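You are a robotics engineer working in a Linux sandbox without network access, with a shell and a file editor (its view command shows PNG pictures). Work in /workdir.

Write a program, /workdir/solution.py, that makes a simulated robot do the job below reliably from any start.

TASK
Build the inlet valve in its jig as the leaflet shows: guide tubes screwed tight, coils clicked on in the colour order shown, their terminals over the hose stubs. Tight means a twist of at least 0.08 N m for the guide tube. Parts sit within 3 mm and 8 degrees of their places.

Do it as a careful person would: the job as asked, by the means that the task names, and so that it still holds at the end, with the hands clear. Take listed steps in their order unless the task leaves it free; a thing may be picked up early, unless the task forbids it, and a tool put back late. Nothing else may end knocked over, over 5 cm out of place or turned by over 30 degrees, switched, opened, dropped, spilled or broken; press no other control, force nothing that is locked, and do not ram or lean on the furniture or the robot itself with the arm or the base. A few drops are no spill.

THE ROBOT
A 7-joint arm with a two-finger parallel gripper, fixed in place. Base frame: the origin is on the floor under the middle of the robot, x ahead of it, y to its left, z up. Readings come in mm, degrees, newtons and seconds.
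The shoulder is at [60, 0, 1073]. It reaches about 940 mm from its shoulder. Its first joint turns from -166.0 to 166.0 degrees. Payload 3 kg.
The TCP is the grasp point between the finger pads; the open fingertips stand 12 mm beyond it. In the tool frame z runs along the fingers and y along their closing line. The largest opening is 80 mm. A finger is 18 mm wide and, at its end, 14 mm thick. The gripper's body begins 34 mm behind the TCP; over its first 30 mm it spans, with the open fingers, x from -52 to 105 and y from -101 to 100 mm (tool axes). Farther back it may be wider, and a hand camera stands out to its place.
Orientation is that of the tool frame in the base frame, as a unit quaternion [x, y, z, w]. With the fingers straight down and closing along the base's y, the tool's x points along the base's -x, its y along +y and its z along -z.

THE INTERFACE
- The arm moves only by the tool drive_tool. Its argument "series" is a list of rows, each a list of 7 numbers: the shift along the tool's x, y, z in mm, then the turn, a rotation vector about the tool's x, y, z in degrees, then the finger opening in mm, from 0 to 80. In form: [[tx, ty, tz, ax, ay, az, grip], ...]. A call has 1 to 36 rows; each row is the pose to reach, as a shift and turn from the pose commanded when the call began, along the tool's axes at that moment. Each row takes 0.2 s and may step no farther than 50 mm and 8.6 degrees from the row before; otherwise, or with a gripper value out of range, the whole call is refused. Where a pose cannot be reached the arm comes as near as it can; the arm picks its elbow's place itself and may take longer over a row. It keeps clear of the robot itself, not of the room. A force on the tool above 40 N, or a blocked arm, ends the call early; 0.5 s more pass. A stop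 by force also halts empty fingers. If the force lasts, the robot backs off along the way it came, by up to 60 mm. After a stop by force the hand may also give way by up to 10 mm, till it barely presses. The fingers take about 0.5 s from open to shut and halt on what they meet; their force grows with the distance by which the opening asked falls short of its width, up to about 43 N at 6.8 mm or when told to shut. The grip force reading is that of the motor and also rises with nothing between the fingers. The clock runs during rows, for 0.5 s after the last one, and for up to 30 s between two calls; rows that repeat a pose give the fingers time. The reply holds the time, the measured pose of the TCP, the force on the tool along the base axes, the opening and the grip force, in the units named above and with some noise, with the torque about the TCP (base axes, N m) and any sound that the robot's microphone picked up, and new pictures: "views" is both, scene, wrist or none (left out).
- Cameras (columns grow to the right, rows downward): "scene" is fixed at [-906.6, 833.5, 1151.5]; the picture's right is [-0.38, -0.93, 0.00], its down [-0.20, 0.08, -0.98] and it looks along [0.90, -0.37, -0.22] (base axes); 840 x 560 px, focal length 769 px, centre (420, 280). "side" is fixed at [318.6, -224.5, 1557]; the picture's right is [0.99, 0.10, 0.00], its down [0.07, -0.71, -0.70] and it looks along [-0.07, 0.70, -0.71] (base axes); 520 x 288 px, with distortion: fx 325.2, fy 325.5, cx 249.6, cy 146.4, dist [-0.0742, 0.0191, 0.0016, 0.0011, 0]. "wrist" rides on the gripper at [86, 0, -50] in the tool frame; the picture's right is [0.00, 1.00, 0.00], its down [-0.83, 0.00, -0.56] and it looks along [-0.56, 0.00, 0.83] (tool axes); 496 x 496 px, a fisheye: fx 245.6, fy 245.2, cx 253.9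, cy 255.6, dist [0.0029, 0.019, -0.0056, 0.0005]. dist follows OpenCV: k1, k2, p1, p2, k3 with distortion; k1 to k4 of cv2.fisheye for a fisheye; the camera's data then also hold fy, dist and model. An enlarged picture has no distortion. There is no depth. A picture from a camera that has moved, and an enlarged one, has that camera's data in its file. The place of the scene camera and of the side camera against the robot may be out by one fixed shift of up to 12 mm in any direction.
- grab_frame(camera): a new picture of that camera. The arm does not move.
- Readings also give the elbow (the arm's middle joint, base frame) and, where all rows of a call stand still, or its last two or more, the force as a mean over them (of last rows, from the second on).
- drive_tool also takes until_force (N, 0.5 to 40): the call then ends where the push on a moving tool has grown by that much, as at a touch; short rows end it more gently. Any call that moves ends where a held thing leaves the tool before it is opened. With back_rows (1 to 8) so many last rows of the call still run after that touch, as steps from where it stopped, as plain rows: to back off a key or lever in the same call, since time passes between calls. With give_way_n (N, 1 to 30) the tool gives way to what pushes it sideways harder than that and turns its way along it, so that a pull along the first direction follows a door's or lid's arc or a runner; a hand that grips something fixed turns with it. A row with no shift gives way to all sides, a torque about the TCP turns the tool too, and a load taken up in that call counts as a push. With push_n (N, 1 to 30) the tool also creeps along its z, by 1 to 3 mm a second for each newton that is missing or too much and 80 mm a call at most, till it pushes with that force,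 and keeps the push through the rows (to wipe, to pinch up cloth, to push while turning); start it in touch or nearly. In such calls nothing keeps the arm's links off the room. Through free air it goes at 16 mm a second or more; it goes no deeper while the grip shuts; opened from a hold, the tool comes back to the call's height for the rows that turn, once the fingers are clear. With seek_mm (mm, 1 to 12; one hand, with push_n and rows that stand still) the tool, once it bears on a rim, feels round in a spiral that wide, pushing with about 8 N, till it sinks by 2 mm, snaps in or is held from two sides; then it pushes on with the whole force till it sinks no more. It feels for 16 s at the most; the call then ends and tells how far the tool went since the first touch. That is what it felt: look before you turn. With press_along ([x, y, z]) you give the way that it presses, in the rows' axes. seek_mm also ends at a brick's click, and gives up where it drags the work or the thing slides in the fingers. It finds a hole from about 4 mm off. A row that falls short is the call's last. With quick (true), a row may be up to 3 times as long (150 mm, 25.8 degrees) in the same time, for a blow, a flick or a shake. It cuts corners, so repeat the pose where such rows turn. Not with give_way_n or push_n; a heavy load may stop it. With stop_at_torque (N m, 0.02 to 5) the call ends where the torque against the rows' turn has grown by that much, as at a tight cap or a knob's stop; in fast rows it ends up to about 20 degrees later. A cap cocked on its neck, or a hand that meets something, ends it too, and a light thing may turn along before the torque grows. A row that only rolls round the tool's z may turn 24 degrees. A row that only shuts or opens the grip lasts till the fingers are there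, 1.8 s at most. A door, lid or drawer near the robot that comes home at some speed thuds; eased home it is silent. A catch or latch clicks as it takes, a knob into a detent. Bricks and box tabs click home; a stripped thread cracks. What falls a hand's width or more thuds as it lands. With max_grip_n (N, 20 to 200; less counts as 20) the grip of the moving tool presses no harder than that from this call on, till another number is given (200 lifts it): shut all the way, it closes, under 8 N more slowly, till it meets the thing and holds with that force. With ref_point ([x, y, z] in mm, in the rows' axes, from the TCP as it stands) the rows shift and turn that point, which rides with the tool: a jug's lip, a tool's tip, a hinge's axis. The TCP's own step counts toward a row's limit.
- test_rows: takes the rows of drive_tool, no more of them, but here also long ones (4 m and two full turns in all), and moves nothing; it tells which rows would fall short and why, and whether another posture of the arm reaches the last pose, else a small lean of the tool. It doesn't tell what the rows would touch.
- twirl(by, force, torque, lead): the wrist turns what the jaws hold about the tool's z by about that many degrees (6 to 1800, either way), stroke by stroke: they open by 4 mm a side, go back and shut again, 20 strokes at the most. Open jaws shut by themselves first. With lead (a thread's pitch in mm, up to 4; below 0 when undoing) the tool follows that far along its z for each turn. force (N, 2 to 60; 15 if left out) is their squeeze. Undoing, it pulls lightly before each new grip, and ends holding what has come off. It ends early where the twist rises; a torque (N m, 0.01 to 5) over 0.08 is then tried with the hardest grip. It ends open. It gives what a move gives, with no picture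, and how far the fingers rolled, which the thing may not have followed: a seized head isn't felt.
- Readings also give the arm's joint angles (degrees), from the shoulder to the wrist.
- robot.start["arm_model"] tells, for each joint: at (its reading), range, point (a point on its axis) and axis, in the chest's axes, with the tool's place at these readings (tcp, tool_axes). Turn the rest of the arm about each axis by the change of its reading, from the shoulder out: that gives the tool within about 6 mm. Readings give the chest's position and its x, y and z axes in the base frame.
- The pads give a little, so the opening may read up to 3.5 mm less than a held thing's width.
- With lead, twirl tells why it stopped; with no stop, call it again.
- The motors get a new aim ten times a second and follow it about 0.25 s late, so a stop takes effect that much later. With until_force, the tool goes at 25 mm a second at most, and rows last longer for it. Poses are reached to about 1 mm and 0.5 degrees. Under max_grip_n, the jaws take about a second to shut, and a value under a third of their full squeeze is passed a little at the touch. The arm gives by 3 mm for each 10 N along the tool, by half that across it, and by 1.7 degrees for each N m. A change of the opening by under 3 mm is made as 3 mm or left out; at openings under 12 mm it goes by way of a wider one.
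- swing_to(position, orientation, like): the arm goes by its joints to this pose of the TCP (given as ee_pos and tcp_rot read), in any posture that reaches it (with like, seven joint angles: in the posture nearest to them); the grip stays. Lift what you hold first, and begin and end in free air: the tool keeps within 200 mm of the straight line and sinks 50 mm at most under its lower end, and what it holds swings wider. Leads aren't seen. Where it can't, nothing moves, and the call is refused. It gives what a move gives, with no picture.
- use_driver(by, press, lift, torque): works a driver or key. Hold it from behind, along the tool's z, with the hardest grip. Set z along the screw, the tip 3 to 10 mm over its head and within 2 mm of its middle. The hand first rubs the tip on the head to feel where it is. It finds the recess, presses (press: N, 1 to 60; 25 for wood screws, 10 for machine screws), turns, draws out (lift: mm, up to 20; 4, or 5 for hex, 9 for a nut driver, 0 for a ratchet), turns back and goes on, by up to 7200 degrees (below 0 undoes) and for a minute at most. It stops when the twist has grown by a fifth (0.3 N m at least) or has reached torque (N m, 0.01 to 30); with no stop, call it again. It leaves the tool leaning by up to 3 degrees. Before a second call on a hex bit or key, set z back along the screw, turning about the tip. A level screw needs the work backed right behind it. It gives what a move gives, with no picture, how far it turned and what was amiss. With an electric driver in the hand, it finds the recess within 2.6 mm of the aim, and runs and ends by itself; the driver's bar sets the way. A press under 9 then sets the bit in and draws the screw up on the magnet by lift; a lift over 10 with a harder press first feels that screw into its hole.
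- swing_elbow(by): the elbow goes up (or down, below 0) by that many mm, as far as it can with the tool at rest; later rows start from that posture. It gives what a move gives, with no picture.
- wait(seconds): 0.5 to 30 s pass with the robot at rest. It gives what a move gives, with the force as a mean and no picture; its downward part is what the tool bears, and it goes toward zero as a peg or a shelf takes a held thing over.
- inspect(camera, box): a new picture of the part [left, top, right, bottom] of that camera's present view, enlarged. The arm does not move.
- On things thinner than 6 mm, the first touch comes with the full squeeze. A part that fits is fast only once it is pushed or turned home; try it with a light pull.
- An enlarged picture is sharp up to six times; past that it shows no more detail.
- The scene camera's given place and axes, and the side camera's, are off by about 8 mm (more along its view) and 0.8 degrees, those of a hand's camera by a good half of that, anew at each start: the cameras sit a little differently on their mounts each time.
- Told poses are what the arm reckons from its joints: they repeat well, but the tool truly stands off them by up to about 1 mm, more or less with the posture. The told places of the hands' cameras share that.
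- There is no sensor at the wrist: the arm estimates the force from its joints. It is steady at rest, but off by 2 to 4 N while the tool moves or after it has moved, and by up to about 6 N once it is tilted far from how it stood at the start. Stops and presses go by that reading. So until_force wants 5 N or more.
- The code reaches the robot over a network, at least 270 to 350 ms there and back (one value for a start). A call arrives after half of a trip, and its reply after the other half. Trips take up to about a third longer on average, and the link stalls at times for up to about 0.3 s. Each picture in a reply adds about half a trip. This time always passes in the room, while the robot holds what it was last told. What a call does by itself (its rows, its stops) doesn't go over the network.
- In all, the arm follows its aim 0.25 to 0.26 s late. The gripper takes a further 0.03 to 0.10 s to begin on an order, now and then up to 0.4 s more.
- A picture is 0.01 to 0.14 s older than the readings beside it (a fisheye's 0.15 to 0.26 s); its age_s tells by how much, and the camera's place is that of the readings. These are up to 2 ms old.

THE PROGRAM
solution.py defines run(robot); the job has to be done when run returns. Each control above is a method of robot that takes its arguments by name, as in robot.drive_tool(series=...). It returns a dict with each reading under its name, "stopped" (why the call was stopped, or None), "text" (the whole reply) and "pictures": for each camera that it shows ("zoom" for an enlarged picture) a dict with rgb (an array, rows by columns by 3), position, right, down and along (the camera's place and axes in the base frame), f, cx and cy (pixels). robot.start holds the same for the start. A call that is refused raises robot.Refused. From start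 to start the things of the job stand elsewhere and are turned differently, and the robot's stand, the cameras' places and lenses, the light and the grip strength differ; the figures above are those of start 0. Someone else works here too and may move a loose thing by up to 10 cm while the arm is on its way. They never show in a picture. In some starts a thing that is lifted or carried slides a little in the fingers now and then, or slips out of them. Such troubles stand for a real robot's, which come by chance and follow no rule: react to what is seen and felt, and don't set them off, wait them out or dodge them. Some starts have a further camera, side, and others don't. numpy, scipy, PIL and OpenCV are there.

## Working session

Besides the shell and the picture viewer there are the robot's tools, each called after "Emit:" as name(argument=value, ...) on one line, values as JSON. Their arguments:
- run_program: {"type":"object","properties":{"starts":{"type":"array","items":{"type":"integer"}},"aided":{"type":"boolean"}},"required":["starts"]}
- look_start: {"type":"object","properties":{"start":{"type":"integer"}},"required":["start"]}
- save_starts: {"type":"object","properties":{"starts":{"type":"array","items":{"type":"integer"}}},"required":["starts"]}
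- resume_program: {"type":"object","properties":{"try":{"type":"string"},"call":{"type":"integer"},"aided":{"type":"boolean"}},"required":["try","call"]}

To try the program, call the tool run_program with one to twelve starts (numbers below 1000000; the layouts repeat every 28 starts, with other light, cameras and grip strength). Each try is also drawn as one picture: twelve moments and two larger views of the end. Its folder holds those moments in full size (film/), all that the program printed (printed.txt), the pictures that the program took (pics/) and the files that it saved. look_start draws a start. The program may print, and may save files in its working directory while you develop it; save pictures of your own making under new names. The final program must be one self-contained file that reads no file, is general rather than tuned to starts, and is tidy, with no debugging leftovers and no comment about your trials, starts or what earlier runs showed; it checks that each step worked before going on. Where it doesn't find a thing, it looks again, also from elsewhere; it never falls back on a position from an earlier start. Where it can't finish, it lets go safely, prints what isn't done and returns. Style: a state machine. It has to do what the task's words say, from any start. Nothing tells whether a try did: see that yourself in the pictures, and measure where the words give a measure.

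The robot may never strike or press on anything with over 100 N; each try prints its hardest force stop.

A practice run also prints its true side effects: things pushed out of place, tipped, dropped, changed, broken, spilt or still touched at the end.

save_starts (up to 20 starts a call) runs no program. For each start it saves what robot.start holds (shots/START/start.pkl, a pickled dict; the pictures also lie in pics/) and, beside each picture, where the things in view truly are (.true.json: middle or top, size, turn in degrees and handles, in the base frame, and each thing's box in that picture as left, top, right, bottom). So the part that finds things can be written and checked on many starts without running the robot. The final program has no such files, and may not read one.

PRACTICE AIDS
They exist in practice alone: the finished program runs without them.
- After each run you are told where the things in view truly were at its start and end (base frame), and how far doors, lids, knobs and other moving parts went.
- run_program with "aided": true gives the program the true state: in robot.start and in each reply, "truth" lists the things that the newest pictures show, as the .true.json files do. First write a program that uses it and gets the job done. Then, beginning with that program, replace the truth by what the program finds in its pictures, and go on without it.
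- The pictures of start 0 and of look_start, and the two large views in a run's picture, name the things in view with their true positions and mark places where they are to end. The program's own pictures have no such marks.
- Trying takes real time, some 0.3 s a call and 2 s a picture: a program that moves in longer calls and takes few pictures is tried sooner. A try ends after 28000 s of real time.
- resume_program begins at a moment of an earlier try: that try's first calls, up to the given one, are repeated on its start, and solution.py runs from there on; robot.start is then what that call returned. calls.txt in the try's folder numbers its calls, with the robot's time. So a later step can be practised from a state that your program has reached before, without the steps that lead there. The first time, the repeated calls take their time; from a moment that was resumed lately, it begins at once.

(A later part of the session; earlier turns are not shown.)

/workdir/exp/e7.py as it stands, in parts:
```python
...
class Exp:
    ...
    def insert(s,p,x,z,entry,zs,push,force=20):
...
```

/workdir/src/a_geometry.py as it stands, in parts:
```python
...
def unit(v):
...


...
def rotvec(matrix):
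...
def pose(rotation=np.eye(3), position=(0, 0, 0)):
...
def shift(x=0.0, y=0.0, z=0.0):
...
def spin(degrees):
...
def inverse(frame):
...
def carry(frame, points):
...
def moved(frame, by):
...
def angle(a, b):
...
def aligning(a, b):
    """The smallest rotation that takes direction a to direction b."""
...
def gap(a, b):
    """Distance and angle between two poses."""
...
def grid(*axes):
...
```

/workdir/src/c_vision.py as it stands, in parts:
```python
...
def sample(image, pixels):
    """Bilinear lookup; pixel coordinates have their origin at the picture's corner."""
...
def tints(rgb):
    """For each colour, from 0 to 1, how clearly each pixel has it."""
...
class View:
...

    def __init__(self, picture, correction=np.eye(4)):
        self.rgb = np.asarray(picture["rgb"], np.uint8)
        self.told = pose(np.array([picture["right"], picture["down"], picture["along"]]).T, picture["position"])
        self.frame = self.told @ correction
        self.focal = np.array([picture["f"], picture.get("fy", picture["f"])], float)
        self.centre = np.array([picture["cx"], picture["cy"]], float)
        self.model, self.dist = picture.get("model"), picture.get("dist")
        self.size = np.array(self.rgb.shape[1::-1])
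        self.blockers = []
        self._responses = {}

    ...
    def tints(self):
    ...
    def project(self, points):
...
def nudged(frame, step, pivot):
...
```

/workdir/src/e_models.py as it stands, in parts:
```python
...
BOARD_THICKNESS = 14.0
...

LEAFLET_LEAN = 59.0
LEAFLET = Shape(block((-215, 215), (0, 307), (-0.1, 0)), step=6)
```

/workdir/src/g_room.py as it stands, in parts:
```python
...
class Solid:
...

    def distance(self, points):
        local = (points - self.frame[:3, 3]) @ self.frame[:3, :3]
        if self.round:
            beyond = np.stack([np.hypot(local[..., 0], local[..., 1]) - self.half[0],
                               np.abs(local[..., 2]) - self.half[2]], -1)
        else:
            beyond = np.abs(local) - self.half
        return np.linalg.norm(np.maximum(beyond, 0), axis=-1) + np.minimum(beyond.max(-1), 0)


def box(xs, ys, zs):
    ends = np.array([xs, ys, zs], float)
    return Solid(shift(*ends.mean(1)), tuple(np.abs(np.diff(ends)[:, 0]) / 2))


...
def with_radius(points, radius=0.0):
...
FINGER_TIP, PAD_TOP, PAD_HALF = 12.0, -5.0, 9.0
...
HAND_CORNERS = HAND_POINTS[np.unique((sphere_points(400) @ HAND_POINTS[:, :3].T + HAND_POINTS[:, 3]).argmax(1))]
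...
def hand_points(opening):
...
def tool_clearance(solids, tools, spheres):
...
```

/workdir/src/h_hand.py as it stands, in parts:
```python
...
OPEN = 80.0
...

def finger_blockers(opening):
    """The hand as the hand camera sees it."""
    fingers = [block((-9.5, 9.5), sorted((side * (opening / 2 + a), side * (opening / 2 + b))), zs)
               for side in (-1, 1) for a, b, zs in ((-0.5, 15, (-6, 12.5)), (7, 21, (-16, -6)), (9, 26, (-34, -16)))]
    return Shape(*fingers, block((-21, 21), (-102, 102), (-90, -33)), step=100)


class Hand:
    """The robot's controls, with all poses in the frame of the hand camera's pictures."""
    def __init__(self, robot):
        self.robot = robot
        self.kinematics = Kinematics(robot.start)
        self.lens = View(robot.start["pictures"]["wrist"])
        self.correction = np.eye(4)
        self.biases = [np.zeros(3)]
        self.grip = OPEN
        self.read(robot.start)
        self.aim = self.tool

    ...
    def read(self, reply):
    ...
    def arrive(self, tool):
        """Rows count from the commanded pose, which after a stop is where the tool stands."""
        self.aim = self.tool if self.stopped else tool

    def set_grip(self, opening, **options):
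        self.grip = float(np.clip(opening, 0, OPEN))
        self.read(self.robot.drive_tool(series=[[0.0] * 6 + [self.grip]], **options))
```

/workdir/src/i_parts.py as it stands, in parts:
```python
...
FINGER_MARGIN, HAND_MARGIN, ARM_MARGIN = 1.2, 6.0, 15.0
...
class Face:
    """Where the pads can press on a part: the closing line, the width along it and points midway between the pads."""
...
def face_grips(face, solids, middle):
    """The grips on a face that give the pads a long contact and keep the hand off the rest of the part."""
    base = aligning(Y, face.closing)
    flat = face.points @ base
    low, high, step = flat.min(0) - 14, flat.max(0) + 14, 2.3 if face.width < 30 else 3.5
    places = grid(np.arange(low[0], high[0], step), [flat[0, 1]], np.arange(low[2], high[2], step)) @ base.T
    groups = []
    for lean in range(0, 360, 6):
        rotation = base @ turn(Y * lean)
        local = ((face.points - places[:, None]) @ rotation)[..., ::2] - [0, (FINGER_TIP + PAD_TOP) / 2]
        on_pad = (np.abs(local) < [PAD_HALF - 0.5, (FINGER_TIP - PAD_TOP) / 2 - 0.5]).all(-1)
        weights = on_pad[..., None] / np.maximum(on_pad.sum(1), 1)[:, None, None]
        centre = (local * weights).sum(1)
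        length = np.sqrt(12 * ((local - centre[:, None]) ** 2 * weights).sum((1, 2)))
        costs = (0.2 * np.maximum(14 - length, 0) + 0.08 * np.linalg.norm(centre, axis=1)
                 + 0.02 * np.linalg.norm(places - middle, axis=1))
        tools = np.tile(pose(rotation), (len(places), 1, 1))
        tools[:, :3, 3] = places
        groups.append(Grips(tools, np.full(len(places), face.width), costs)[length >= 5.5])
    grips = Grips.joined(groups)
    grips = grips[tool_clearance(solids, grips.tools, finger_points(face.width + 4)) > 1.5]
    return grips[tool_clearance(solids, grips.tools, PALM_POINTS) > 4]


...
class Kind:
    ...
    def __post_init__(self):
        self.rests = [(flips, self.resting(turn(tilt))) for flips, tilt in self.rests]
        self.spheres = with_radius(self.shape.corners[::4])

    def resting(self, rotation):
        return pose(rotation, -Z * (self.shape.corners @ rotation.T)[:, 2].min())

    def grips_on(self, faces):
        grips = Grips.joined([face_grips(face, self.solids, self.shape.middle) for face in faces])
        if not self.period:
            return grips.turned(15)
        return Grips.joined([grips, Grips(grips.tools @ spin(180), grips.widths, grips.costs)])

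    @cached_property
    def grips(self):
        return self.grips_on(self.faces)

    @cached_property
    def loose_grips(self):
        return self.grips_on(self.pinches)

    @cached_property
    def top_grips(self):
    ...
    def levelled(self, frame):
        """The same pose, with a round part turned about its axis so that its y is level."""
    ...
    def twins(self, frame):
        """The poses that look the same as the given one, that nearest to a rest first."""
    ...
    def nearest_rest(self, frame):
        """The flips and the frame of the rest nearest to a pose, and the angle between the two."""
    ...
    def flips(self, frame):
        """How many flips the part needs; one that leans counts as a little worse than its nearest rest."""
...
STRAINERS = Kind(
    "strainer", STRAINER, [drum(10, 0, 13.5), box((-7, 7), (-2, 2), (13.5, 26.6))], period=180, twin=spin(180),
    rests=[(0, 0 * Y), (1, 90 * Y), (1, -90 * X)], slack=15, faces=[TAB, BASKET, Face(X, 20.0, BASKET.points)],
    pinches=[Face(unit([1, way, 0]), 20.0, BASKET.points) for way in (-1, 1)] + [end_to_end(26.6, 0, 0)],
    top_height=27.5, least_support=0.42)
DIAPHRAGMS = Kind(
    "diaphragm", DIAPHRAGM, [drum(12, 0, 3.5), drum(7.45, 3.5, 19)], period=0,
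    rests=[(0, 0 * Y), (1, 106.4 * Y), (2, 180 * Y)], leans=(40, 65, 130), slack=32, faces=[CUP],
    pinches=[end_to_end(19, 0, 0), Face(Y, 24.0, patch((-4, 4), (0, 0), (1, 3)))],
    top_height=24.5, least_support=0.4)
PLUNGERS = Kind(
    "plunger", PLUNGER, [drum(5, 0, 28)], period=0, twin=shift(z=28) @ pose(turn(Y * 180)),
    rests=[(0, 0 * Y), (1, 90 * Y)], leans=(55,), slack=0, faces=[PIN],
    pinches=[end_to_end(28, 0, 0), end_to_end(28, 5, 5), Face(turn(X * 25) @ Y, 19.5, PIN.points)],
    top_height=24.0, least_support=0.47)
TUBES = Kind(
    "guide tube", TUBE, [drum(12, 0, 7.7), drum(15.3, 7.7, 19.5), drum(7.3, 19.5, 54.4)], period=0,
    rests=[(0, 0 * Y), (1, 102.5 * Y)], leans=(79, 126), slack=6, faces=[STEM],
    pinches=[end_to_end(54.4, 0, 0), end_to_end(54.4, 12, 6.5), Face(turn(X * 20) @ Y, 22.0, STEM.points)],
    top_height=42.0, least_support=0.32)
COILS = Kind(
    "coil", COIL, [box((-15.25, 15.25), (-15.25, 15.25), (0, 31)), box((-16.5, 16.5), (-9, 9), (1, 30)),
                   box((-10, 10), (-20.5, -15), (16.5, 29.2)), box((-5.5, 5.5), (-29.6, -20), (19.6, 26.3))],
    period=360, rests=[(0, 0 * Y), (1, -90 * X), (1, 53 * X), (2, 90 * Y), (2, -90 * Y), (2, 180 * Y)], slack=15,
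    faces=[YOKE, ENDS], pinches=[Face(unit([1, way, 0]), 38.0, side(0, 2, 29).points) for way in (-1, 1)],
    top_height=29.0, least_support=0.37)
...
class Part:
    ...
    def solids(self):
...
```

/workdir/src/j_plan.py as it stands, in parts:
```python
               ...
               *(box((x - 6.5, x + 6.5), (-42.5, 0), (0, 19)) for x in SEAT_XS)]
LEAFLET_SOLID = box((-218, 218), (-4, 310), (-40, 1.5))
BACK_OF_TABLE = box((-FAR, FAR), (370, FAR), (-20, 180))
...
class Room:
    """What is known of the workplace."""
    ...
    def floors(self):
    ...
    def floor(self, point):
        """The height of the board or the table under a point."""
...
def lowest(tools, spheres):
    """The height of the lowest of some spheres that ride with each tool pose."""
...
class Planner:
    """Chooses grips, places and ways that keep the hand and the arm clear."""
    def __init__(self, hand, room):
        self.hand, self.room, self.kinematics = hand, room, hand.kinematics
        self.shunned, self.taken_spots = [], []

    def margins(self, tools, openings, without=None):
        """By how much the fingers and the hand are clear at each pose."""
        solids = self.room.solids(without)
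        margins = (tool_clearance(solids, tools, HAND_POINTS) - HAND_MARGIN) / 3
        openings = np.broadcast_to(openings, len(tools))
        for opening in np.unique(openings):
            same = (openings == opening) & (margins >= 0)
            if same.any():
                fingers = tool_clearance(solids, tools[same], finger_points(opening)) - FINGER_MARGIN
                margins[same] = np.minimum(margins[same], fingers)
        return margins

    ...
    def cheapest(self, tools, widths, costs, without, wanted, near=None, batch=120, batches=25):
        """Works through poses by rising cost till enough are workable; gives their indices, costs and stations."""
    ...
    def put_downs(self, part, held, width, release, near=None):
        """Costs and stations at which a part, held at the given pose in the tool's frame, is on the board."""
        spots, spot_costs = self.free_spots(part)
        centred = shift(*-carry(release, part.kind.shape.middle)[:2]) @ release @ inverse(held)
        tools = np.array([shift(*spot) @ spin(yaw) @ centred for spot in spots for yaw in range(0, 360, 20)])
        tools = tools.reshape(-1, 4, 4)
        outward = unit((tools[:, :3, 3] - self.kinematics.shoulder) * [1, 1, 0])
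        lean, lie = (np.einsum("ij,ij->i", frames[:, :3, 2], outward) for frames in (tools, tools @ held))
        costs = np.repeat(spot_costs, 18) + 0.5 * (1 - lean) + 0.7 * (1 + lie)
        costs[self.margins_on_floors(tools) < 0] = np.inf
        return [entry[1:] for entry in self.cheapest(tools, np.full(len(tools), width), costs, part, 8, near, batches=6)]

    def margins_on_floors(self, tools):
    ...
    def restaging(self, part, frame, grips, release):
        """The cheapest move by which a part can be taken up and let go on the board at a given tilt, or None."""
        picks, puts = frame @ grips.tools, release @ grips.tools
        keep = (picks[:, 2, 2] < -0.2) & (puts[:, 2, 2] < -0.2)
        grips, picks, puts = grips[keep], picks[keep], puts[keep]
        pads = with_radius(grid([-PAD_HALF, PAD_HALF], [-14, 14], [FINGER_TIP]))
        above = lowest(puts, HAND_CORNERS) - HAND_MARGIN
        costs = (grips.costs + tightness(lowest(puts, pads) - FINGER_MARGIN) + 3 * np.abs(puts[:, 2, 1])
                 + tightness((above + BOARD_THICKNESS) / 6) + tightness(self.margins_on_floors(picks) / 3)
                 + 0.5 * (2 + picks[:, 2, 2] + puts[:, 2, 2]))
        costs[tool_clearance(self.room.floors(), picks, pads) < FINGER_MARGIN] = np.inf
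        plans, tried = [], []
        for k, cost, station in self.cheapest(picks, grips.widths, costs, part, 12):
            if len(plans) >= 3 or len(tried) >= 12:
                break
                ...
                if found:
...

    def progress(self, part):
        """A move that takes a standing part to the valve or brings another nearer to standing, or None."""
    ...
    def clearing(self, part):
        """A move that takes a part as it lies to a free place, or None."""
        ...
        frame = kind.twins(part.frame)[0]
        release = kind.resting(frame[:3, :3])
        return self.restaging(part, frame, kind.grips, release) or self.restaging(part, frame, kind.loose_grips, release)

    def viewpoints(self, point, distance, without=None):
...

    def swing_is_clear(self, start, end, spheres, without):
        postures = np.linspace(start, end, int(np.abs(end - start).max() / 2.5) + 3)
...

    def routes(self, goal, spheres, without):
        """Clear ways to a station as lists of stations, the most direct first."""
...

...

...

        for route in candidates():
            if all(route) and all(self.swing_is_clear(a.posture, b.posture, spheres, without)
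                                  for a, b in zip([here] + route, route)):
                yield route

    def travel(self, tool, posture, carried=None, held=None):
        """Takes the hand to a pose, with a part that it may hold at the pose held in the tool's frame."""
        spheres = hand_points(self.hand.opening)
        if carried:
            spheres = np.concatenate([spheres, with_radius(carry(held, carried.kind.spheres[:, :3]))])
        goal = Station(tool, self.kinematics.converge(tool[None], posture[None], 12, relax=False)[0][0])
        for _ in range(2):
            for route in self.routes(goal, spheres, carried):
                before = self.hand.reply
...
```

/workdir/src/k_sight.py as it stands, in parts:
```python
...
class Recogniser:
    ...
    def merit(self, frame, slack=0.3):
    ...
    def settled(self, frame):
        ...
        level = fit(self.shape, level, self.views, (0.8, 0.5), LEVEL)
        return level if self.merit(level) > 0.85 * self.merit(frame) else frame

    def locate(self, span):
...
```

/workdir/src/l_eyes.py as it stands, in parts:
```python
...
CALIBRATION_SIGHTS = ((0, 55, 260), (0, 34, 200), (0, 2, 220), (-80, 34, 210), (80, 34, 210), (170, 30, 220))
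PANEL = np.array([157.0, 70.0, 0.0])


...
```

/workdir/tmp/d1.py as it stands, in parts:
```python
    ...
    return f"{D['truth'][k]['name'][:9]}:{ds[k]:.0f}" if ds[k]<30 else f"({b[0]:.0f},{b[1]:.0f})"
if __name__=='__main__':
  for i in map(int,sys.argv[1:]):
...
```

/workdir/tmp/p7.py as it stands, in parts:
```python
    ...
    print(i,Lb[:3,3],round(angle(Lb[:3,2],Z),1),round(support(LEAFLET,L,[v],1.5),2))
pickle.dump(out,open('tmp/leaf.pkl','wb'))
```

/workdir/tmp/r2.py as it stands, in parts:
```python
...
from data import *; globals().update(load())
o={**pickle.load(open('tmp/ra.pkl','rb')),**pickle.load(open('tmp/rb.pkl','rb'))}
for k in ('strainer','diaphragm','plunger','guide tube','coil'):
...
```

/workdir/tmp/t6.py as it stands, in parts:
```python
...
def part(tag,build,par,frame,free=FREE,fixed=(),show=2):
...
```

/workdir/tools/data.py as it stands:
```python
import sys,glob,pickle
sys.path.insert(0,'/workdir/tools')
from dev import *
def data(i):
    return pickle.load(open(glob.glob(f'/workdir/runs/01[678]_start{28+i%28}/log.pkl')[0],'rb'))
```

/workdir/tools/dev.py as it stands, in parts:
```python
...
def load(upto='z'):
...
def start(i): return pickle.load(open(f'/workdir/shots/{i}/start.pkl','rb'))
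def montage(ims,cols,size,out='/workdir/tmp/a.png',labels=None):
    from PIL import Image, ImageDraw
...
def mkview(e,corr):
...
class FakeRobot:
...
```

```bash
cd /workdir && cat > tmp/p1.py <<'EOF'
import sys; sys.path.insert(0,'tools')
from data import *; globals().update(load())
R={**pickle.load(open('tmp/ra.pkl','rb')),**pickle.load(open('tmp/rb.pkl','rb'))}; LEAF=pickle.load(open('tmp/leaf.pkl','rb'))
KN={k.name:k for k in (STRAINERS,DIAPHRAGMS,PLUNGERS,TUBES,COILS)}
def scene(i):
    D=data(i); h=Hand(FakeRobot(i)); h.correction=D['correction']; room=Room(D['B']); room.leaflet=LEAF[i]
    for (l,j),r in R.items():
        if l==i and (l,j)!=(20,9):
            p=Part(KN[r['kind']],r['F']); p.j=j; room.parts.append(p)
    return h,room,Planner(h,room)
def chain(P,p):
    out=[]; k=p.kind
    for _ in range(5):
        fl=k.flips(k.twins(p.frame)[0]); tag='P'
        mv=P.progress(p)
        if not mv: mv=P.clearing(p); tag='C'
        if not mv: out.append(f'FAIL(flips {fl})'); return out
        st=mv.station; m=P.margins(st.tool[None],st.opening,p)[0]
        if mv.release is None: out.append(f'TOP(m={m:.1f})'); return out
        held=inverse(st.tool)@mv.frame; p.frame=mv.frame
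        c,tg=P.put_downs(p,held,mv.width,mv.release,st.posture)[0]
        F=tg.tool@held; f,rest,off=k.nearest_rest(F)
        out.append(f'{tag}{fl}->{f} w{mv.width:.0f} s{off:.0f} lean{angle(st.tool[:3,2],-Z):.0f}/{angle(tg.tool[:3,2],-Z):.0f} m{m:.1f}')
        F=k.levelled(F); up=F[:3,:3]@rest[2,:3]; F=nudged(F,np.r_[0,0,0,rotvec(aligning(up,Z))],F[:3,3]); F[2,3]=P.room.board[2,3]+rest[2,3]; p.frame=F
    return out
if __name__=='__main__':
  for i in map(int,sys.argv[1:]):
    h,room,P=scene(i)
    for k in KN.values():
        for p in [p for p in room.parts if p.kind is k]:
            t=time.time(); m=carry(inverse(room.board),p.middle); tilt=angle(p.frame[:3,2],Z)
            c=chain(P,p); print(i,p.j,k.name,m.round(),round(tilt),c,round(time.time()-t,1),flush=True)
            if 'TOP' in c[-1]: room.parts.remove(p)
EOF
export OMP_NUM_THREADS=1 OPENBLAS_NUM_THREADS=1
(python3 tmp/p1.py $(seq 0 13) > tmp/p1a.txt 2>&1 &  python3 tmp/p1.py $(seq 14 27) > tmp/p1b.txt 2>&1; wait); cat tmp/p1a.txt tmp/p1b.txt | grep -c TOP; cat tmp/p1a.txt tmp/p1b.txt | grep -v TOP;  cat tmp/p1a.txt tmp/p1b.txt | grep "'C" | cut -c1-200
```

```text
362
27 3 plunger [-231.  150.   -9.] 90 ['C1.0->1 w30 s0 lean18/18 m0.9', 'C1.0->1 w10 s0 lean0/0 m0.5', 'C1.0->1 w10 s0 lean0/0 m3.1', 'C1.0->1 w10 s0 lean0/0 m3.1', 'C1.0->1 w10 s0 lean0/0 m3.1'] 15.6
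3 5 plunger [-357.  -12.   -1.] 0 ['C0.0->0 w10 s0 lean6/6 m2.9', 'TOP(m=10.8)'] 2.2
3 7 guide tube [ 95. 118.  13.] 102 ['C1.0->1 w15 s0 lean0/0 m5.9', 'P1.0->0 w15 s0 lean34/72 m0.2', 'TOP(m=18.0)'] 5.5
4 3 plunger [-333.  -39.   14.] 0 ['C0.0->0 w10 s0 lean6/6 m10.0', 'TOP(m=10.8)'] 3.1
4 8 coil [ 60. -73.  16.] 0 ['C0.0->0 w33 s0 lean6/6 m2.0', 'TOP(m=15.8)'] 3.1
6 5 plunger [-369.  -44.    1.] 0 ['C0.0->0 w10 s0 lean18/18 m7.7', 'TOP(m=10.8)'] 3.5
8 11 guide tube [ -1. 103.  12.] 102 ['C1.0->1 w15 s0 lean0/0 m7.5', 'P1.0->0 w15 s6 lean18/78 m0.0', 'TOP(m=13.9)'] 4.3
8 8 coil [ 286. -113.   15.] 0 ['C0.0->0 w33 s0 lean30/30 m10.4', 'TOP(m=7.5)'] 2.8
8 12 coil [103. -99.  16.] 0 ['C0.0->0 w33 s0 lean30/30 m5.6', 'TOP(m=15.7)'] 2.7
9 1 plunger [-311.  124.   14.] 0 ['C0.0->0 w10 s0 lean18/18 m7.4', 'TOP(m=8.8)'] 4.4
9 5 plunger [-250.  140.   -1.] 0 ['C0.0->0 w10 s0 lean12/12 m6.1', 'TOP(m=10.8)'] 2.4
10 4 diaphragm [-265.  104.   10.] 0 ['C0.0->0 w15 s0 lean18/18 m4.6', 'TOP(m=7.4)'] 3.6
10 3 plunger [-282.  141.    0.] 0 ['C0.0->0 w10 s0 lean36/36 m2.3', 'TOP(m=10.0)'] 4.1
11 2 diaphragm [-366.   43.   -3.] 0 ['C0.0->0 w15 s0 lean24/24 m0.9', 'TOP(m=9.1)'] 5.9
11 3 plunger [-311.   59.   15.] 0 ['C0.0->0 w10 s0 lean12/12 m10.1', 'TOP(m=10.8)'] 3.4
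12 8 coil [ 287. -117.   16.] 0 ['C0.0->0 w33 s0 lean36/36 m10.4', 'TOP(m=9.1)'] 2.9
13 1 plunger [-185. -141.    1.] 0 ['C0.0->0 w10 s0 lean6/6 m2.1', 'TOP(m=10.8)'] 2.7
14 6 strainer [-316.  115.   14.] 0 ['C0.0->0 w4 s0 lean24/24 m7.8', 'TOP(m=9.1)'] 4.8
14 9 guide tube [368. -55.  -0.] 102 ['C1.0->1 w15 s0 lean15/15 m1.4', 'P1.0->0 w15 s0 lean24/78 m2.7', 'TOP(m=18.0)'] 5.1
17 3 plunger [-366.  -21.   -9.] 90 ['C1.0->1 w10 s0 lean30/30 m0.5', 'P1.0->0 w10 s0 lean30/60 m0.2', 'TOP(m=10.8)'] 5.2
17 9 guide tube [ 44. 162.  -2.] 102 ['C1.0->1 w57 s0 lean28/28 m3.9', 'P1.0->0 w15 s0 lean24/78 m0.4', 'TOP(m=18.0)'] 7.1
18 3 plunger [-30. 144.  -8.] 90 ['C1.0->1 w10 s0 lean12/12 m2.5', 'P1.0->0 w10 s0 lean24/66 m0.5', 'TOP(m=10.8)'] 3.2
18 5 plunger [-157. -139.    1.] 0 ['C0.0->0 w10 s0 lean12/12 m2.4', 'TOP(m=10.8)'] 2.7
19 5 plunger [-265.  108.   13.] 0 ['C0.0->0 w10 s0 lean6/6 m9.0', 'TOP(m=7.3)'] 3.1
21 11 guide tube [102. 178.   1.] 102 ['C1.0->1 w57 s0 lean28/28 m6.3', 'P1.0->0 w15 s0 lean24/78 m2.7', 'TOP(m=18.0)'] 4.8
24 1 plunger [-364.   74.   -0.] 0 ['C0.0->0 w10 s0 lean12/12 m6.6', 'TOP(m=10.8)'] 2.6
25 3 plunger [-135.  110.   14.] 0 ['C0.0->0 w10 s0 lean6/6 m6.9', 'TOP(m=10.8)'] 3.6
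27 3 plunger [-231.  150.   -9.] 90 ['C1.0->1 w30 s0 lean18/18 m0.9', 'C1.0->1 w10 s0 lean0/0 m0.5', 'C1.0->1 w10 s0 lean0/0 m3.1', 'C1.0->1 w10 s0 lean0/0 m3.1', 'C1.0->1 w10 s0 lean0/0 m3.1'] 15.6
```

```bash
cd /workdir && cat > tmp/p8.py <<'EOF'
import sys; sys.path.insert(0,'tmp')
from p1 import *
h,room,P=scene(27); p=[p for p in room.parts if p.j==3][0]; k=p.kind
room.parts=[q for q in room.parts if q.kind not in (STRAINERS,DIAPHRAGMS) and q.j!=1]
print(chain(P,p)); print(inverse(room.board)@p.frame, (inverse(room.board)@pose(position=h.kinematics.shoulder))[:3,3])
B=room.board
for k in (PLUNGERS,TUBES,DIAPHRAGMS):
  for dz in (-2,-1.5,-1,-.5,0,.5):
    row=[]
    for yaw in range(0,360,45):
        q=Part(k,B@shift(-120,-80,dz)@spin(yaw)@k.rests[1][1]); room.parts=[q]; mv=P.progress(q)
        row.append(None if mv is None else (round(angle(mv.station.tool[:3,2],-Z)),(inverse(mv.frame)@mv.station.tool)[:3,3].round().tolist()))
    print(k.name,dz,row[::3],sum(r is None for r in row))
EOF
python3 tmp/p8.py
```

```text
['C1.0->1 w30 s0 lean18/18 m0.9', 'C1.0->1 w10 s0 lean0/0 m0.5', 'C1.0->1 w10 s0 lean0/0 m3.1', 'C1.0->1 w10 s0 lean0/0 m3.1', 'C1.0->1 w10 s0 lean0/0 m3.1']
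[[   0.      0.62    0.78 -130.97]
 [  -0.      0.78   -0.62  112.69]
 [  -1.     -0.     -0.      4.98]
 [   0.      0.      0.      1.  ]] [ 348.5  -440.43  318.38]
plunger -2 [None, None, None] 8
plunger -1.5 [None, None, None] 8
plunger -1 [None, None, None] 8
plunger -0.5 [None, None, None] 8
plunger 0 [(30, [-11.0, 0.0, 24.0]), (30, [-11.0, 0.0, 24.0]), (30, [-11.0, 0.0, 24.0])] 0
plunger 0.5 [(30, [-11.0, 0.0, 24.0]), (30, [-11.0, 0.0, 24.0]), (30, [-11.0, 0.0, 24.0])] 0
guide tube -2 [None, (25, [-9.0, 0.0, 40.0]), (25, [-9.0, 0.0, 47.0])] 3
guide tube -1.5 [None, (25, [-9.0, 0.0, 43.0]), (25, [-9.0, 0.0, 50.0])] 3
guide tube -1 [None, (25, [-9.0, 0.0, 45.0]), (25, [-9.0, 0.0, 50.0])] 3
guide tube -0.5 [(24, [-11.0, -3.0, 34.0]), (25, [-9.0, 0.0, 45.0]), (25, [-9.0, 0.0, 50.0])] 1
guide tube 0 [(29, [-11.0, -3.0, 34.0]), (25, [-9.0, 0.0, 47.0]), (25, [-9.0, 0.0, 50.0])] 0
guide tube 0.5 [(29, [-11.0, -3.0, 36.0]), (25, [-9.0, 0.0, 47.0]), (25, [-9.0, 0.0, 50.0])] 0
diaphragm -2 [None, None, (16, [-11.0, 0.0, 15.0])] 2
diaphragm -1.5 [None, None, (16, [-11.0, 0.0, 15.0])] 2
diaphragm -1 [None, None, (16, [-11.0, 0.0, 15.0])] 2
diaphragm -0.5 [None, None, (16, [-11.0, 0.0, 15.0])] 2
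diaphragm 0 [None, None, (16, [-11.0, 0.0, 15.0])] 2
diaphragm 0.5 [None, None, (16, [-11.0, 0.0, 15.0])] 2
```

```bash
cd /workdir && cat > tmp/sub.py <<'EOF'
def sub(path, old, new):
    path='/workdir/src/'+path if not path.startswith('/') else path
    s=open(path).read(); assert s.count(old)==1,(path,old,s.count(old)); open(path,'w').write(s.replace(old,new))
def between(path, a, b, new):
    path='/workdir/src/'+path
    s=open(path).read(); i=s.index(a); j=s.index(b,i) if b else len(s); open(path,'w').write(s[:i]+new+s[j:])
EOF
python3 - <<'EOF'
import sys; sys.path.insert(0,'/workdir/tmp')
from sub import *
sub('i_parts.py','''    low, high, step = flat.min(0) - 14, flat.max(0) + 14, 2.3 if face.width < 30 else 3.5
    places = grid(np.arange(low[0], high[0], step), [flat[0, 1]], np.arange(low[2], high[2], step)) @ base.T
''','''    low, high, step = flat.min(0) - 15, flat.max(0) + 15, 0.9 if face.width < 20 else 2.5
    places = grid(np.arange(low[0], high[0], step), [flat[0, 1]], np.arange(low[2], high[2], 3.0)) @ base.T
''')
sub('j_plan.py','+ 0.5 * (2 + picks[:, 2, 2] + puts[:, 2, 2]))','+ 1.5 * ((1 + picks[:, 2, 2]) ** 2 + (1 + puts[:, 2, 2]) ** 2))')
sub('k_sight.py','''        return level if self.merit(level) > 0.85 * self.merit(frame) else frame
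''','''        if self.merit(level) < 0.85 * self.merit(frame):
            return frame
        return moved(level, Z * (self.room.floor(middle) + rest[2, 3] - level[2, 3]))
''')
EOF
sed -i 's/for dz in (-2,-1.5,-1,-.5,0,.5)/for dz in (-1,0)/; s/^print(chain/print([(len(k.grips),len(k.loose_grips)) for k in KN.values()]); print(chain/' tmp/p8.py; time python3 tmp/p8.py
```

```text
[(17524, 14268), (52584, 189288), (290040, 130152), (146616, 99840), (41676, 0)]
['C1.0->1 w30 s0 lean18/18 m1.4', 'C1.0->1 w10 s0 lean0/0 m0.5', 'C1.0->1 w10 s0 lean0/0 m2.9', 'C1.0->1 w10 s0 lean0/0 m2.9', 'C1.0->1 w10 s0 lean0/0 m2.9']
[[   0.      0.62    0.78 -130.97]
 [  -0.      0.78   -0.62  112.69]
 [  -1.     -0.     -0.      4.98]
 [   0.      0.      0.      1.  ]] [ 348.5  -440.43  318.38]
plunger -1 [None, None, None] 8
plunger 0 [(48, [-11.0, 0.0, 25.0]), (24, [-11.0, -0.0, 22.0]), (60, [-10.0, -0.0, 28.0])] 0
guide tube -1 [None, (25, [-10.0, 0.0, 44.0]), (31, [-9.0, 0.0, 41.0])] 3
guide tube 0 [(34, [-12.0, -3.0, 35.0]), (25, [-9.0, 0.0, 47.0]), (25, [-9.0, -0.0, 50.0])] 0
diaphragm -1 [None, None, (22, [-10.0, 0.0, 16.0])] 2
diaphragm 0 [None, None, (64, [-11.0, -0.0, 19.0])] 2
real	1m21.149s
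user	1m23.334s
sys	0m4.600s
```

```bash
cd /workdir && python3 - <<'EOF'
import sys; sys.path.insert(0,'/workdir/tmp')
from sub import *
sub('i_parts.py','Face(unit([1, way, 0]), 38.0,','Face(unit([1, way, 0]), 43.0,')
sub('j_plan.py','''        picks, puts = frame @ grips.tools, release @ grips.tools
        keep = (picks[:, 2, 2] < -0.2) & (puts[:, 2, 2] < -0.2)
        grips, picks, puts = grips[keep], picks[keep], puts[keep]
        pads = with_radius(grid([-PAD_HALF, PAD_HALF], [-14, 14], [FINGER_TIP]))
        above = lowest(puts, HAND_CORNERS) - HAND_MARGIN
''','''        pads = with_radius(grid([-PAD_HALF, PAD_HALF], [-20, 20], [FINGER_TIP]))
        for tilt, floor in ((frame, self.room.floor(frame[:3, 3]) - BOARD_THICKNESS), (release, 0)):
            tools = tilt @ grips.tools
            grips = grips[(tools[:, 2, 2] < -0.2) & (np.abs(tools[:, 2, 1]) < 0.5) & (lowest(tools, pads) > floor)]
        grips = grips[tool_clearance(self.room.floors(), frame @ grips.tools, pads) > FINGER_MARGIN]
        picks, puts = frame @ grips.tools, release @ grips.tools
        above = lowest(puts, HAND_CORNERS) - HAND_MARGIN
''')
sub('j_plan.py','''        costs[tool_clearance(self.room.floors(), picks, pads) < FINGER_MARGIN] = np.inf
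''','')
EOF
cat > tmp/p9.py <<'EOF'
import sys; sys.path.insert(0,'tmp')
from p1 import *
for k in KN.values():
    t=time.time(); a=len(k.grips); t1=time.time(); b=len(k.loose_grips); print(k.name,a,b,round(t1-t,1),round(time.time()-t1,1))
h,room,P=scene(27); B=room.board
import cProfile,pstats
pr=cProfile.Profile(); pr.enable()
for k in (PLUNGERS,TUBES,DIAPHRAGMS,COILS,STRAINERS):
    row=[]; t=time.time()
    for yaw in range(0,360,45):
        q=Part(k,B@shift(-20,-85,0)@spin(yaw)@k.rests[1][1]); room.parts=[q]; mv=P.progress(q)
        row.append(None if mv is None else (round(angle(mv.station.tool[:3,2],-Z)),(inverse(mv.frame)@mv.station.tool)[:3,3].round().tolist()))
    print(k.name,row,round(time.time()-t,1))
pr.disable(); pstats.Stats(pr).sort_stats('cumtime').print_stats(14)
EOF
python3 tmp/p9.py | cut -c1-330
```

```text
strainer 17524 14268 2.2 0.6
diaphragm 52584 189288 0.6 0.7
plunger 290040 130152 0.9 0.7
guide tube 146616 99840 1.8 1.0
coil 41676 14192 5.1 1.5
plunger [(24, [-11.0, 0.0, 22.0]), (24, [-11.0, 0.0, 22.0]), (24, [-11.0, 0.0, 22.0]), (24, [-11.0, -0.0, 22.0]), (24, [-11.0, 0.0, 22.0]), (24, [-11.0, 0.0, 22.0]), (60, [-10.0, 0.0, 28.0]), (24, [-11.0, 0.0, 22.0])] 6.5
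guide tube [(31, [-9.0, 0.0, 35.0]), (19, [-11.0, 0.0, 32.0]), (19, [-5.0, 0.0, 32.0]), None, (34, [-12.0, 3.0, 35.0]), (31, [-9.0, 0.0, 38.0]), (31, [-9.0, 0.0, 47.0]), (25, [-10.0, 0.0, 41.0])] 8.3
diaphragm [(16, [-11.0, 0.0, 16.0]), None, (22, [-10.0, 0.0, 16.0]), (16, [-11.0, -0.0, 16.0]), None, (22, [-10.0, 0.0, 16.0]), (64, [-11.0, 0.0, 19.0]), (16, [-11.0, -0.0, 16.0])] 6.1
coil [(30, [0.0, -14.0, 23.0]), (36, [0.0, -14.0, 26.0]), (24, [-0.0, -17.0, 26.0]), (30, [0.0, -9.0, 29.0]), (30, [0.0, -9.0, 29.0]), (24, [0.0, -12.0, 29.0]), (30, [0.0, -14.0, 26.0]), (24, [0.0, -19.0, 20.0])] 11.2
strainer [(24, [-11.0, 0.0, 29.0]), (18, [-14.0, 0.0, 29.0]), (24, [-11.0, 0.0, 29.0]), (30, [-12.0, 0.0, 29.0]), (12, [-15.0, 0.0, 29.0]), (30, [-11.0, 0.0, 29.0]), (30, [-11.0, 0.0, 29.0]), (24, [-11.0, 0.0, 29.0])] 12.0
         5495981 function calls (5495309 primitive calls) in 44.002 seconds

   Ordered by: cumulative time
   List reduced from 216 to 14 due to restriction <14>

   ncalls  tottime  percall  cumtime  percall filename:lineno(function)
       40    0.000    0.000   44.006    1.100 /workdir/src/j_plan.py:206(progress)
       40    0.000    0.000   43.979    1.099 {built-in method builtins.next}
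       96    0.001    0.000   43.979    0.458 /workdir/src/j_plan.py:213(<genexpr>)
       56    0.510    0.009   43.968    0.785 /workdir/src/j_plan.py:183(restaging)
      148    0.029    0.000   40.915    0.276 /workdir/src/j_plan.py:138(cheapest)
      159    0.038    0.000   40.869    0.257 /workdir/src/j_plan.py:118(workable)
       92    0.285    0.003   32.406    0.352 /workdir/src/j_plan.py:168(put_downs)
     3939    0.731    0.000   32.199    0.008 /workdir/src/g_room.py:86(tool_clearance)
     4221    1.323    0.000   31.927    0.008 /workdir/src/g_room.py:72(clearance)
     1908    0.053    0.000   31.700    0.017 /workdir/src/j_plan.py:94(margins)
    84905    6.275    0.000   27.761    0.000 /workdir/src/g_room.py:16(distance)
   318711   23.260    0.000   23.260    0.000 {method 'reduce' of 'numpy.ufunc' objects}
    95553    0.041    0.000   14.637    0.000 {method 'max' of 'numpy.ndarray' objects}
```

```bash
cd /workdir && python3 - <<'EOF'
import sys; sys.path.insert(0,'/workdir/tmp')
from sub import *
between('g_room.py','    def distance(self, points):','def box(','''    def distance(self, points):
        x, y, z = np.abs(np.tensordot(self.frame[:3, :3].T, points - self.frame[:3, 3], (1, -1)))
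        if self.round:
            x, y = np.hypot(x, y), -np.inf
        x, y, z = x - self.half[0], y - self.half[1], z - self.half[2]
        outside = np.sqrt(np.maximum(x, 0) ** 2 + np.maximum(y, 0) ** 2 + np.maximum(z, 0) ** 2)
        return outside + np.minimum(np.maximum(np.maximum(x, y), z), 0)


''')
sub('j_plan.py','(-4, 310), (-40, 1.5))','(-4, 310), (-170, 1.5))')
sub('j_plan.py','''        self.shunned, self.taken_spots = [], []
''','''        self.shunned, self.taken_spots = [], []
        self.load = np.zeros((0, 4))
''')
sub('j_plan.py','''        return [entry[1:] for entry in self.cheapest(tools, np.full(len(tools), width), costs, part, 8, near, batches=6)]
''','''        found = self.cheapest(tools, np.full(len(tools), width), costs, part, 8, near, batches=6)
        return [(cost, station) for _, cost, station in found]
''')
sub('j_plan.py','''        release = kind.resting(frame[:3, :3])
        return self.restaging(part, frame, kind.grips, release) or self.restaging(part, frame, kind.loose_grips, release)
''','''        tilt = kind.resting(frame[:3, :3])
        return self.restaging(part, frame, kind.grips, tilt) or self.restaging(part, frame, kind.loose_grips, tilt)

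    def promising(self, part, held, stations):
        """The first of some put-down stations from which the work with the part can go on, else the very first."""
        tried = []
        for station in stations:
            if len(tried) < 8 and all(max(gap(station.tool, other)) > 45 for other in tried):
                tried.append(station.tool)
                landed = part.kind.toppled(station.tool @ held, self.room.board[2, 3])
                if self.progress(Part(part.kind, landed)):
                    return station
        return stations[0]
''')
sub('i_parts.py','''    @cached_property
    def orientations''','''    def toppled(self, frame, floor):
        """The rest on a floor of the given height into which the part drops from a pose."""
        frame = self.twins(frame)[0]
        rest = self.nearest_rest(frame)[1]
        return pose(aligning(frame[:3, :3] @ rest[2, :3], Z) @ frame[:3, :3], [*frame[:2, 3], floor + rest[2, 3]])

    @cached_property
    def orientations''')
s=open('src/j_plan.py').read()
s=s.replace('def swing_is_clear(self, start, end, spheres, without):','def swing_is_clear(self, start, end):')
s=s.replace('''        solids = self.room.solids(without)
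        margins = np.minimum(tool_clearance(solids, tools, spheres)''','''        solids, spheres = self.room.solids(), np.concatenate([hand_points(self.hand.opening), self.load])
        margins = np.minimum(tool_clearance(solids, tools, spheres)''')
s=s.replace('def routes(self, goal, spheres, without):','def routes(self, goal):')
s=s.replace('''all(self.swing_is_clear(a.posture, b.posture, spheres, without)
                                  for a, b in zip([here] + route, route)):''','''all(self.swing_is_clear(a.posture, b.posture) for a, b in zip([here] + route, route)):''')
s=s.replace('''    def travel(self, tool, posture, carried=None, held=None):
        """Takes the hand to a pose, with a part that it may hold at the pose held in the tool's frame."""
        spheres = hand_points(self.hand.opening)
        if carried:
            spheres = np.concatenate([spheres, with_radius(carry(held, carried.kind.spheres[:, :3]))])
''','''    def travel(self, tool, posture):
        """Takes the hand and its load to a pose."""
''')
s=s.replace('self.routes(goal, spheres, carried)','self.routes(goal)')
open('src/j_plan.py','w').write(s)
sub('i_parts.py','''        self.spheres = with_radius(self.shape.corners[::4])
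''','')

# hand
sub('h_hand.py','''def finger_blockers''','''class Dropped(Trouble):
    """The held part has left the fingers."""


def finger_blockers''')
sub('h_hand.py','''        self.grip = OPEN
''','''        self.grip, self.least_opening = OPEN, -np.inf
''')
sub('h_hand.py','''        self.aim = self.tool if self.stopped else tool

''','''        self.aim = self.tool if self.stopped else tool
        if self.opening < self.least_opening:
            self.least_opening = -np.inf
            raise Dropped("the part slipped out of the fingers")

    def feel(self, push, reach):
        """Feels for a hole under the held part and pushes it in."""
        self.read(self.robot.drive_tool(series=[[0.0] * 6 + [self.grip]] * 3, push_n=push, seek_mm=reach))
        self.arrive(self.tool)

    def twirl(self, **options):
        self.read(self.robot.twirl(**options))
        self.aim, self.grip = self.tool, self.opening

''')

# leaflet reading
s=open('src/f_scene.py').read().rstrip('\n')+'''


def read_colours(leaflet, view):
    """The coils' colours from the inlet on, as the leaflet's view from above shows them, or None."""
    xs, ys = (np.arange(middle - half, middle + half, 0.5) for middle, half in zip(PANEL, (52, 24)))
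    places = grid(xs, ys, [0]).reshape(len(xs), len(ys), 3)
    page = sample(view.rgb, view.project(carry(leaflet, places))).astype(np.float32)
    paper = page[page.sum(2) >= np.median(page.sum(2))].mean(0)
    centres = {}
    for colour, tint in tints(page * 200 / paper).items():
        labels, count = ndimage.label(tint > 0.5)
        sizes = np.bincount(labels.ravel(), minlength=2)[1:]
        if sizes.max() < 100:
            return None
        centres[colour] = places[labels == sizes.argmax() + 1].mean(0)
    order = sorted(centres, key=lambda colour: np.linalg.norm(centres[colour] - centres["yellow"]))
    steps = np.diff([centres[colour] for colour in order], axis=0)
    return order[1:] if np.linalg.norm(steps - steps.mean(0), axis=1).max() < 6 else None


'''
open('src/f_scene.py','w').write(s.replace('labels, count = ndimage.label(tint > 0.5)','labels = ndimage.label(tint > 0.5)[0]'))
sub('e_models.py','LEAFLET_LEAN = 59.0\n','LEAFLET_LEAN, PANEL = 59.0, np.array([157.0, 68.0, 0.0])\n')
sub('l_eyes.py','PANEL = np.array([157.0, 70.0, 0.0])\n','')
EOF
cat > tmp/q1.py <<'EOF'
import sys; sys.path.insert(0,'tools')
from data import *; globals().update(load())
LEAF=pickle.load(open('tmp/leaf.pkl','rb')); ims=[]
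for i in range(28):
    D=data(i); v=[mkview(e,D['correction']) for e in D['log'] if e['tag']=='panel'][0]
    print(i,read_colours(LEAF[i],v),end='; ')
    xs, ys = (np.arange(middle - half, middle + half, 0.5) for middle, half in zip(PANEL, (52, 24)))
    ims.append(sample(v.rgb,v.project(carry(LEAF[i],grid(xs,ys,[0]).reshape(len(xs),len(ys),3)))).transpose(1,0,2)[::-1].copy())
montage(ims,7,208)
EOF
python3 tmp/q1.py
```

```text
0 ['red', 'blue', 'green']; 1 ['red', 'blue', 'green']; 2 ['red', 'blue', 'green']; 3 ['red', 'blue', 'green']; 4 ['red', 'blue', 'green']; 5 ['red', 'blue', 'green']; 6 ['red', 'blue', 'green']; 7 ['red', 'blue', 'green']; 8 ['red', 'blue', 'green']; 9 ['red', 'blue', 'green']; 10 ['red', 'blue', 'green']; 11 ['red', 'blue', 'green']; 12 ['red', 'blue', 'green']; 13 ['red', 'blue', 'green']; 14 ['red', 'blue', 'green']; 15 ['red', 'blue', 'green']; 16 ['red', 'blue', 'green']; 17 ['red', 'blue', 'green']; 18 ['red', 'blue', 'green']; 19 ['red', 'blue', 'green']; 20 ['red', 'blue', 'green']; 21 ['red', 'blue', 'green']; 22 ['red', 'blue', 'green']; 23 ['red', 'blue', 'green']; 24 ['red', 'blue', 'green']; 25 ['red', 'blue', 'green']; 26 ['red', 'blue', 'green']; 27 ['red', 'blue', 'green']; 
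```

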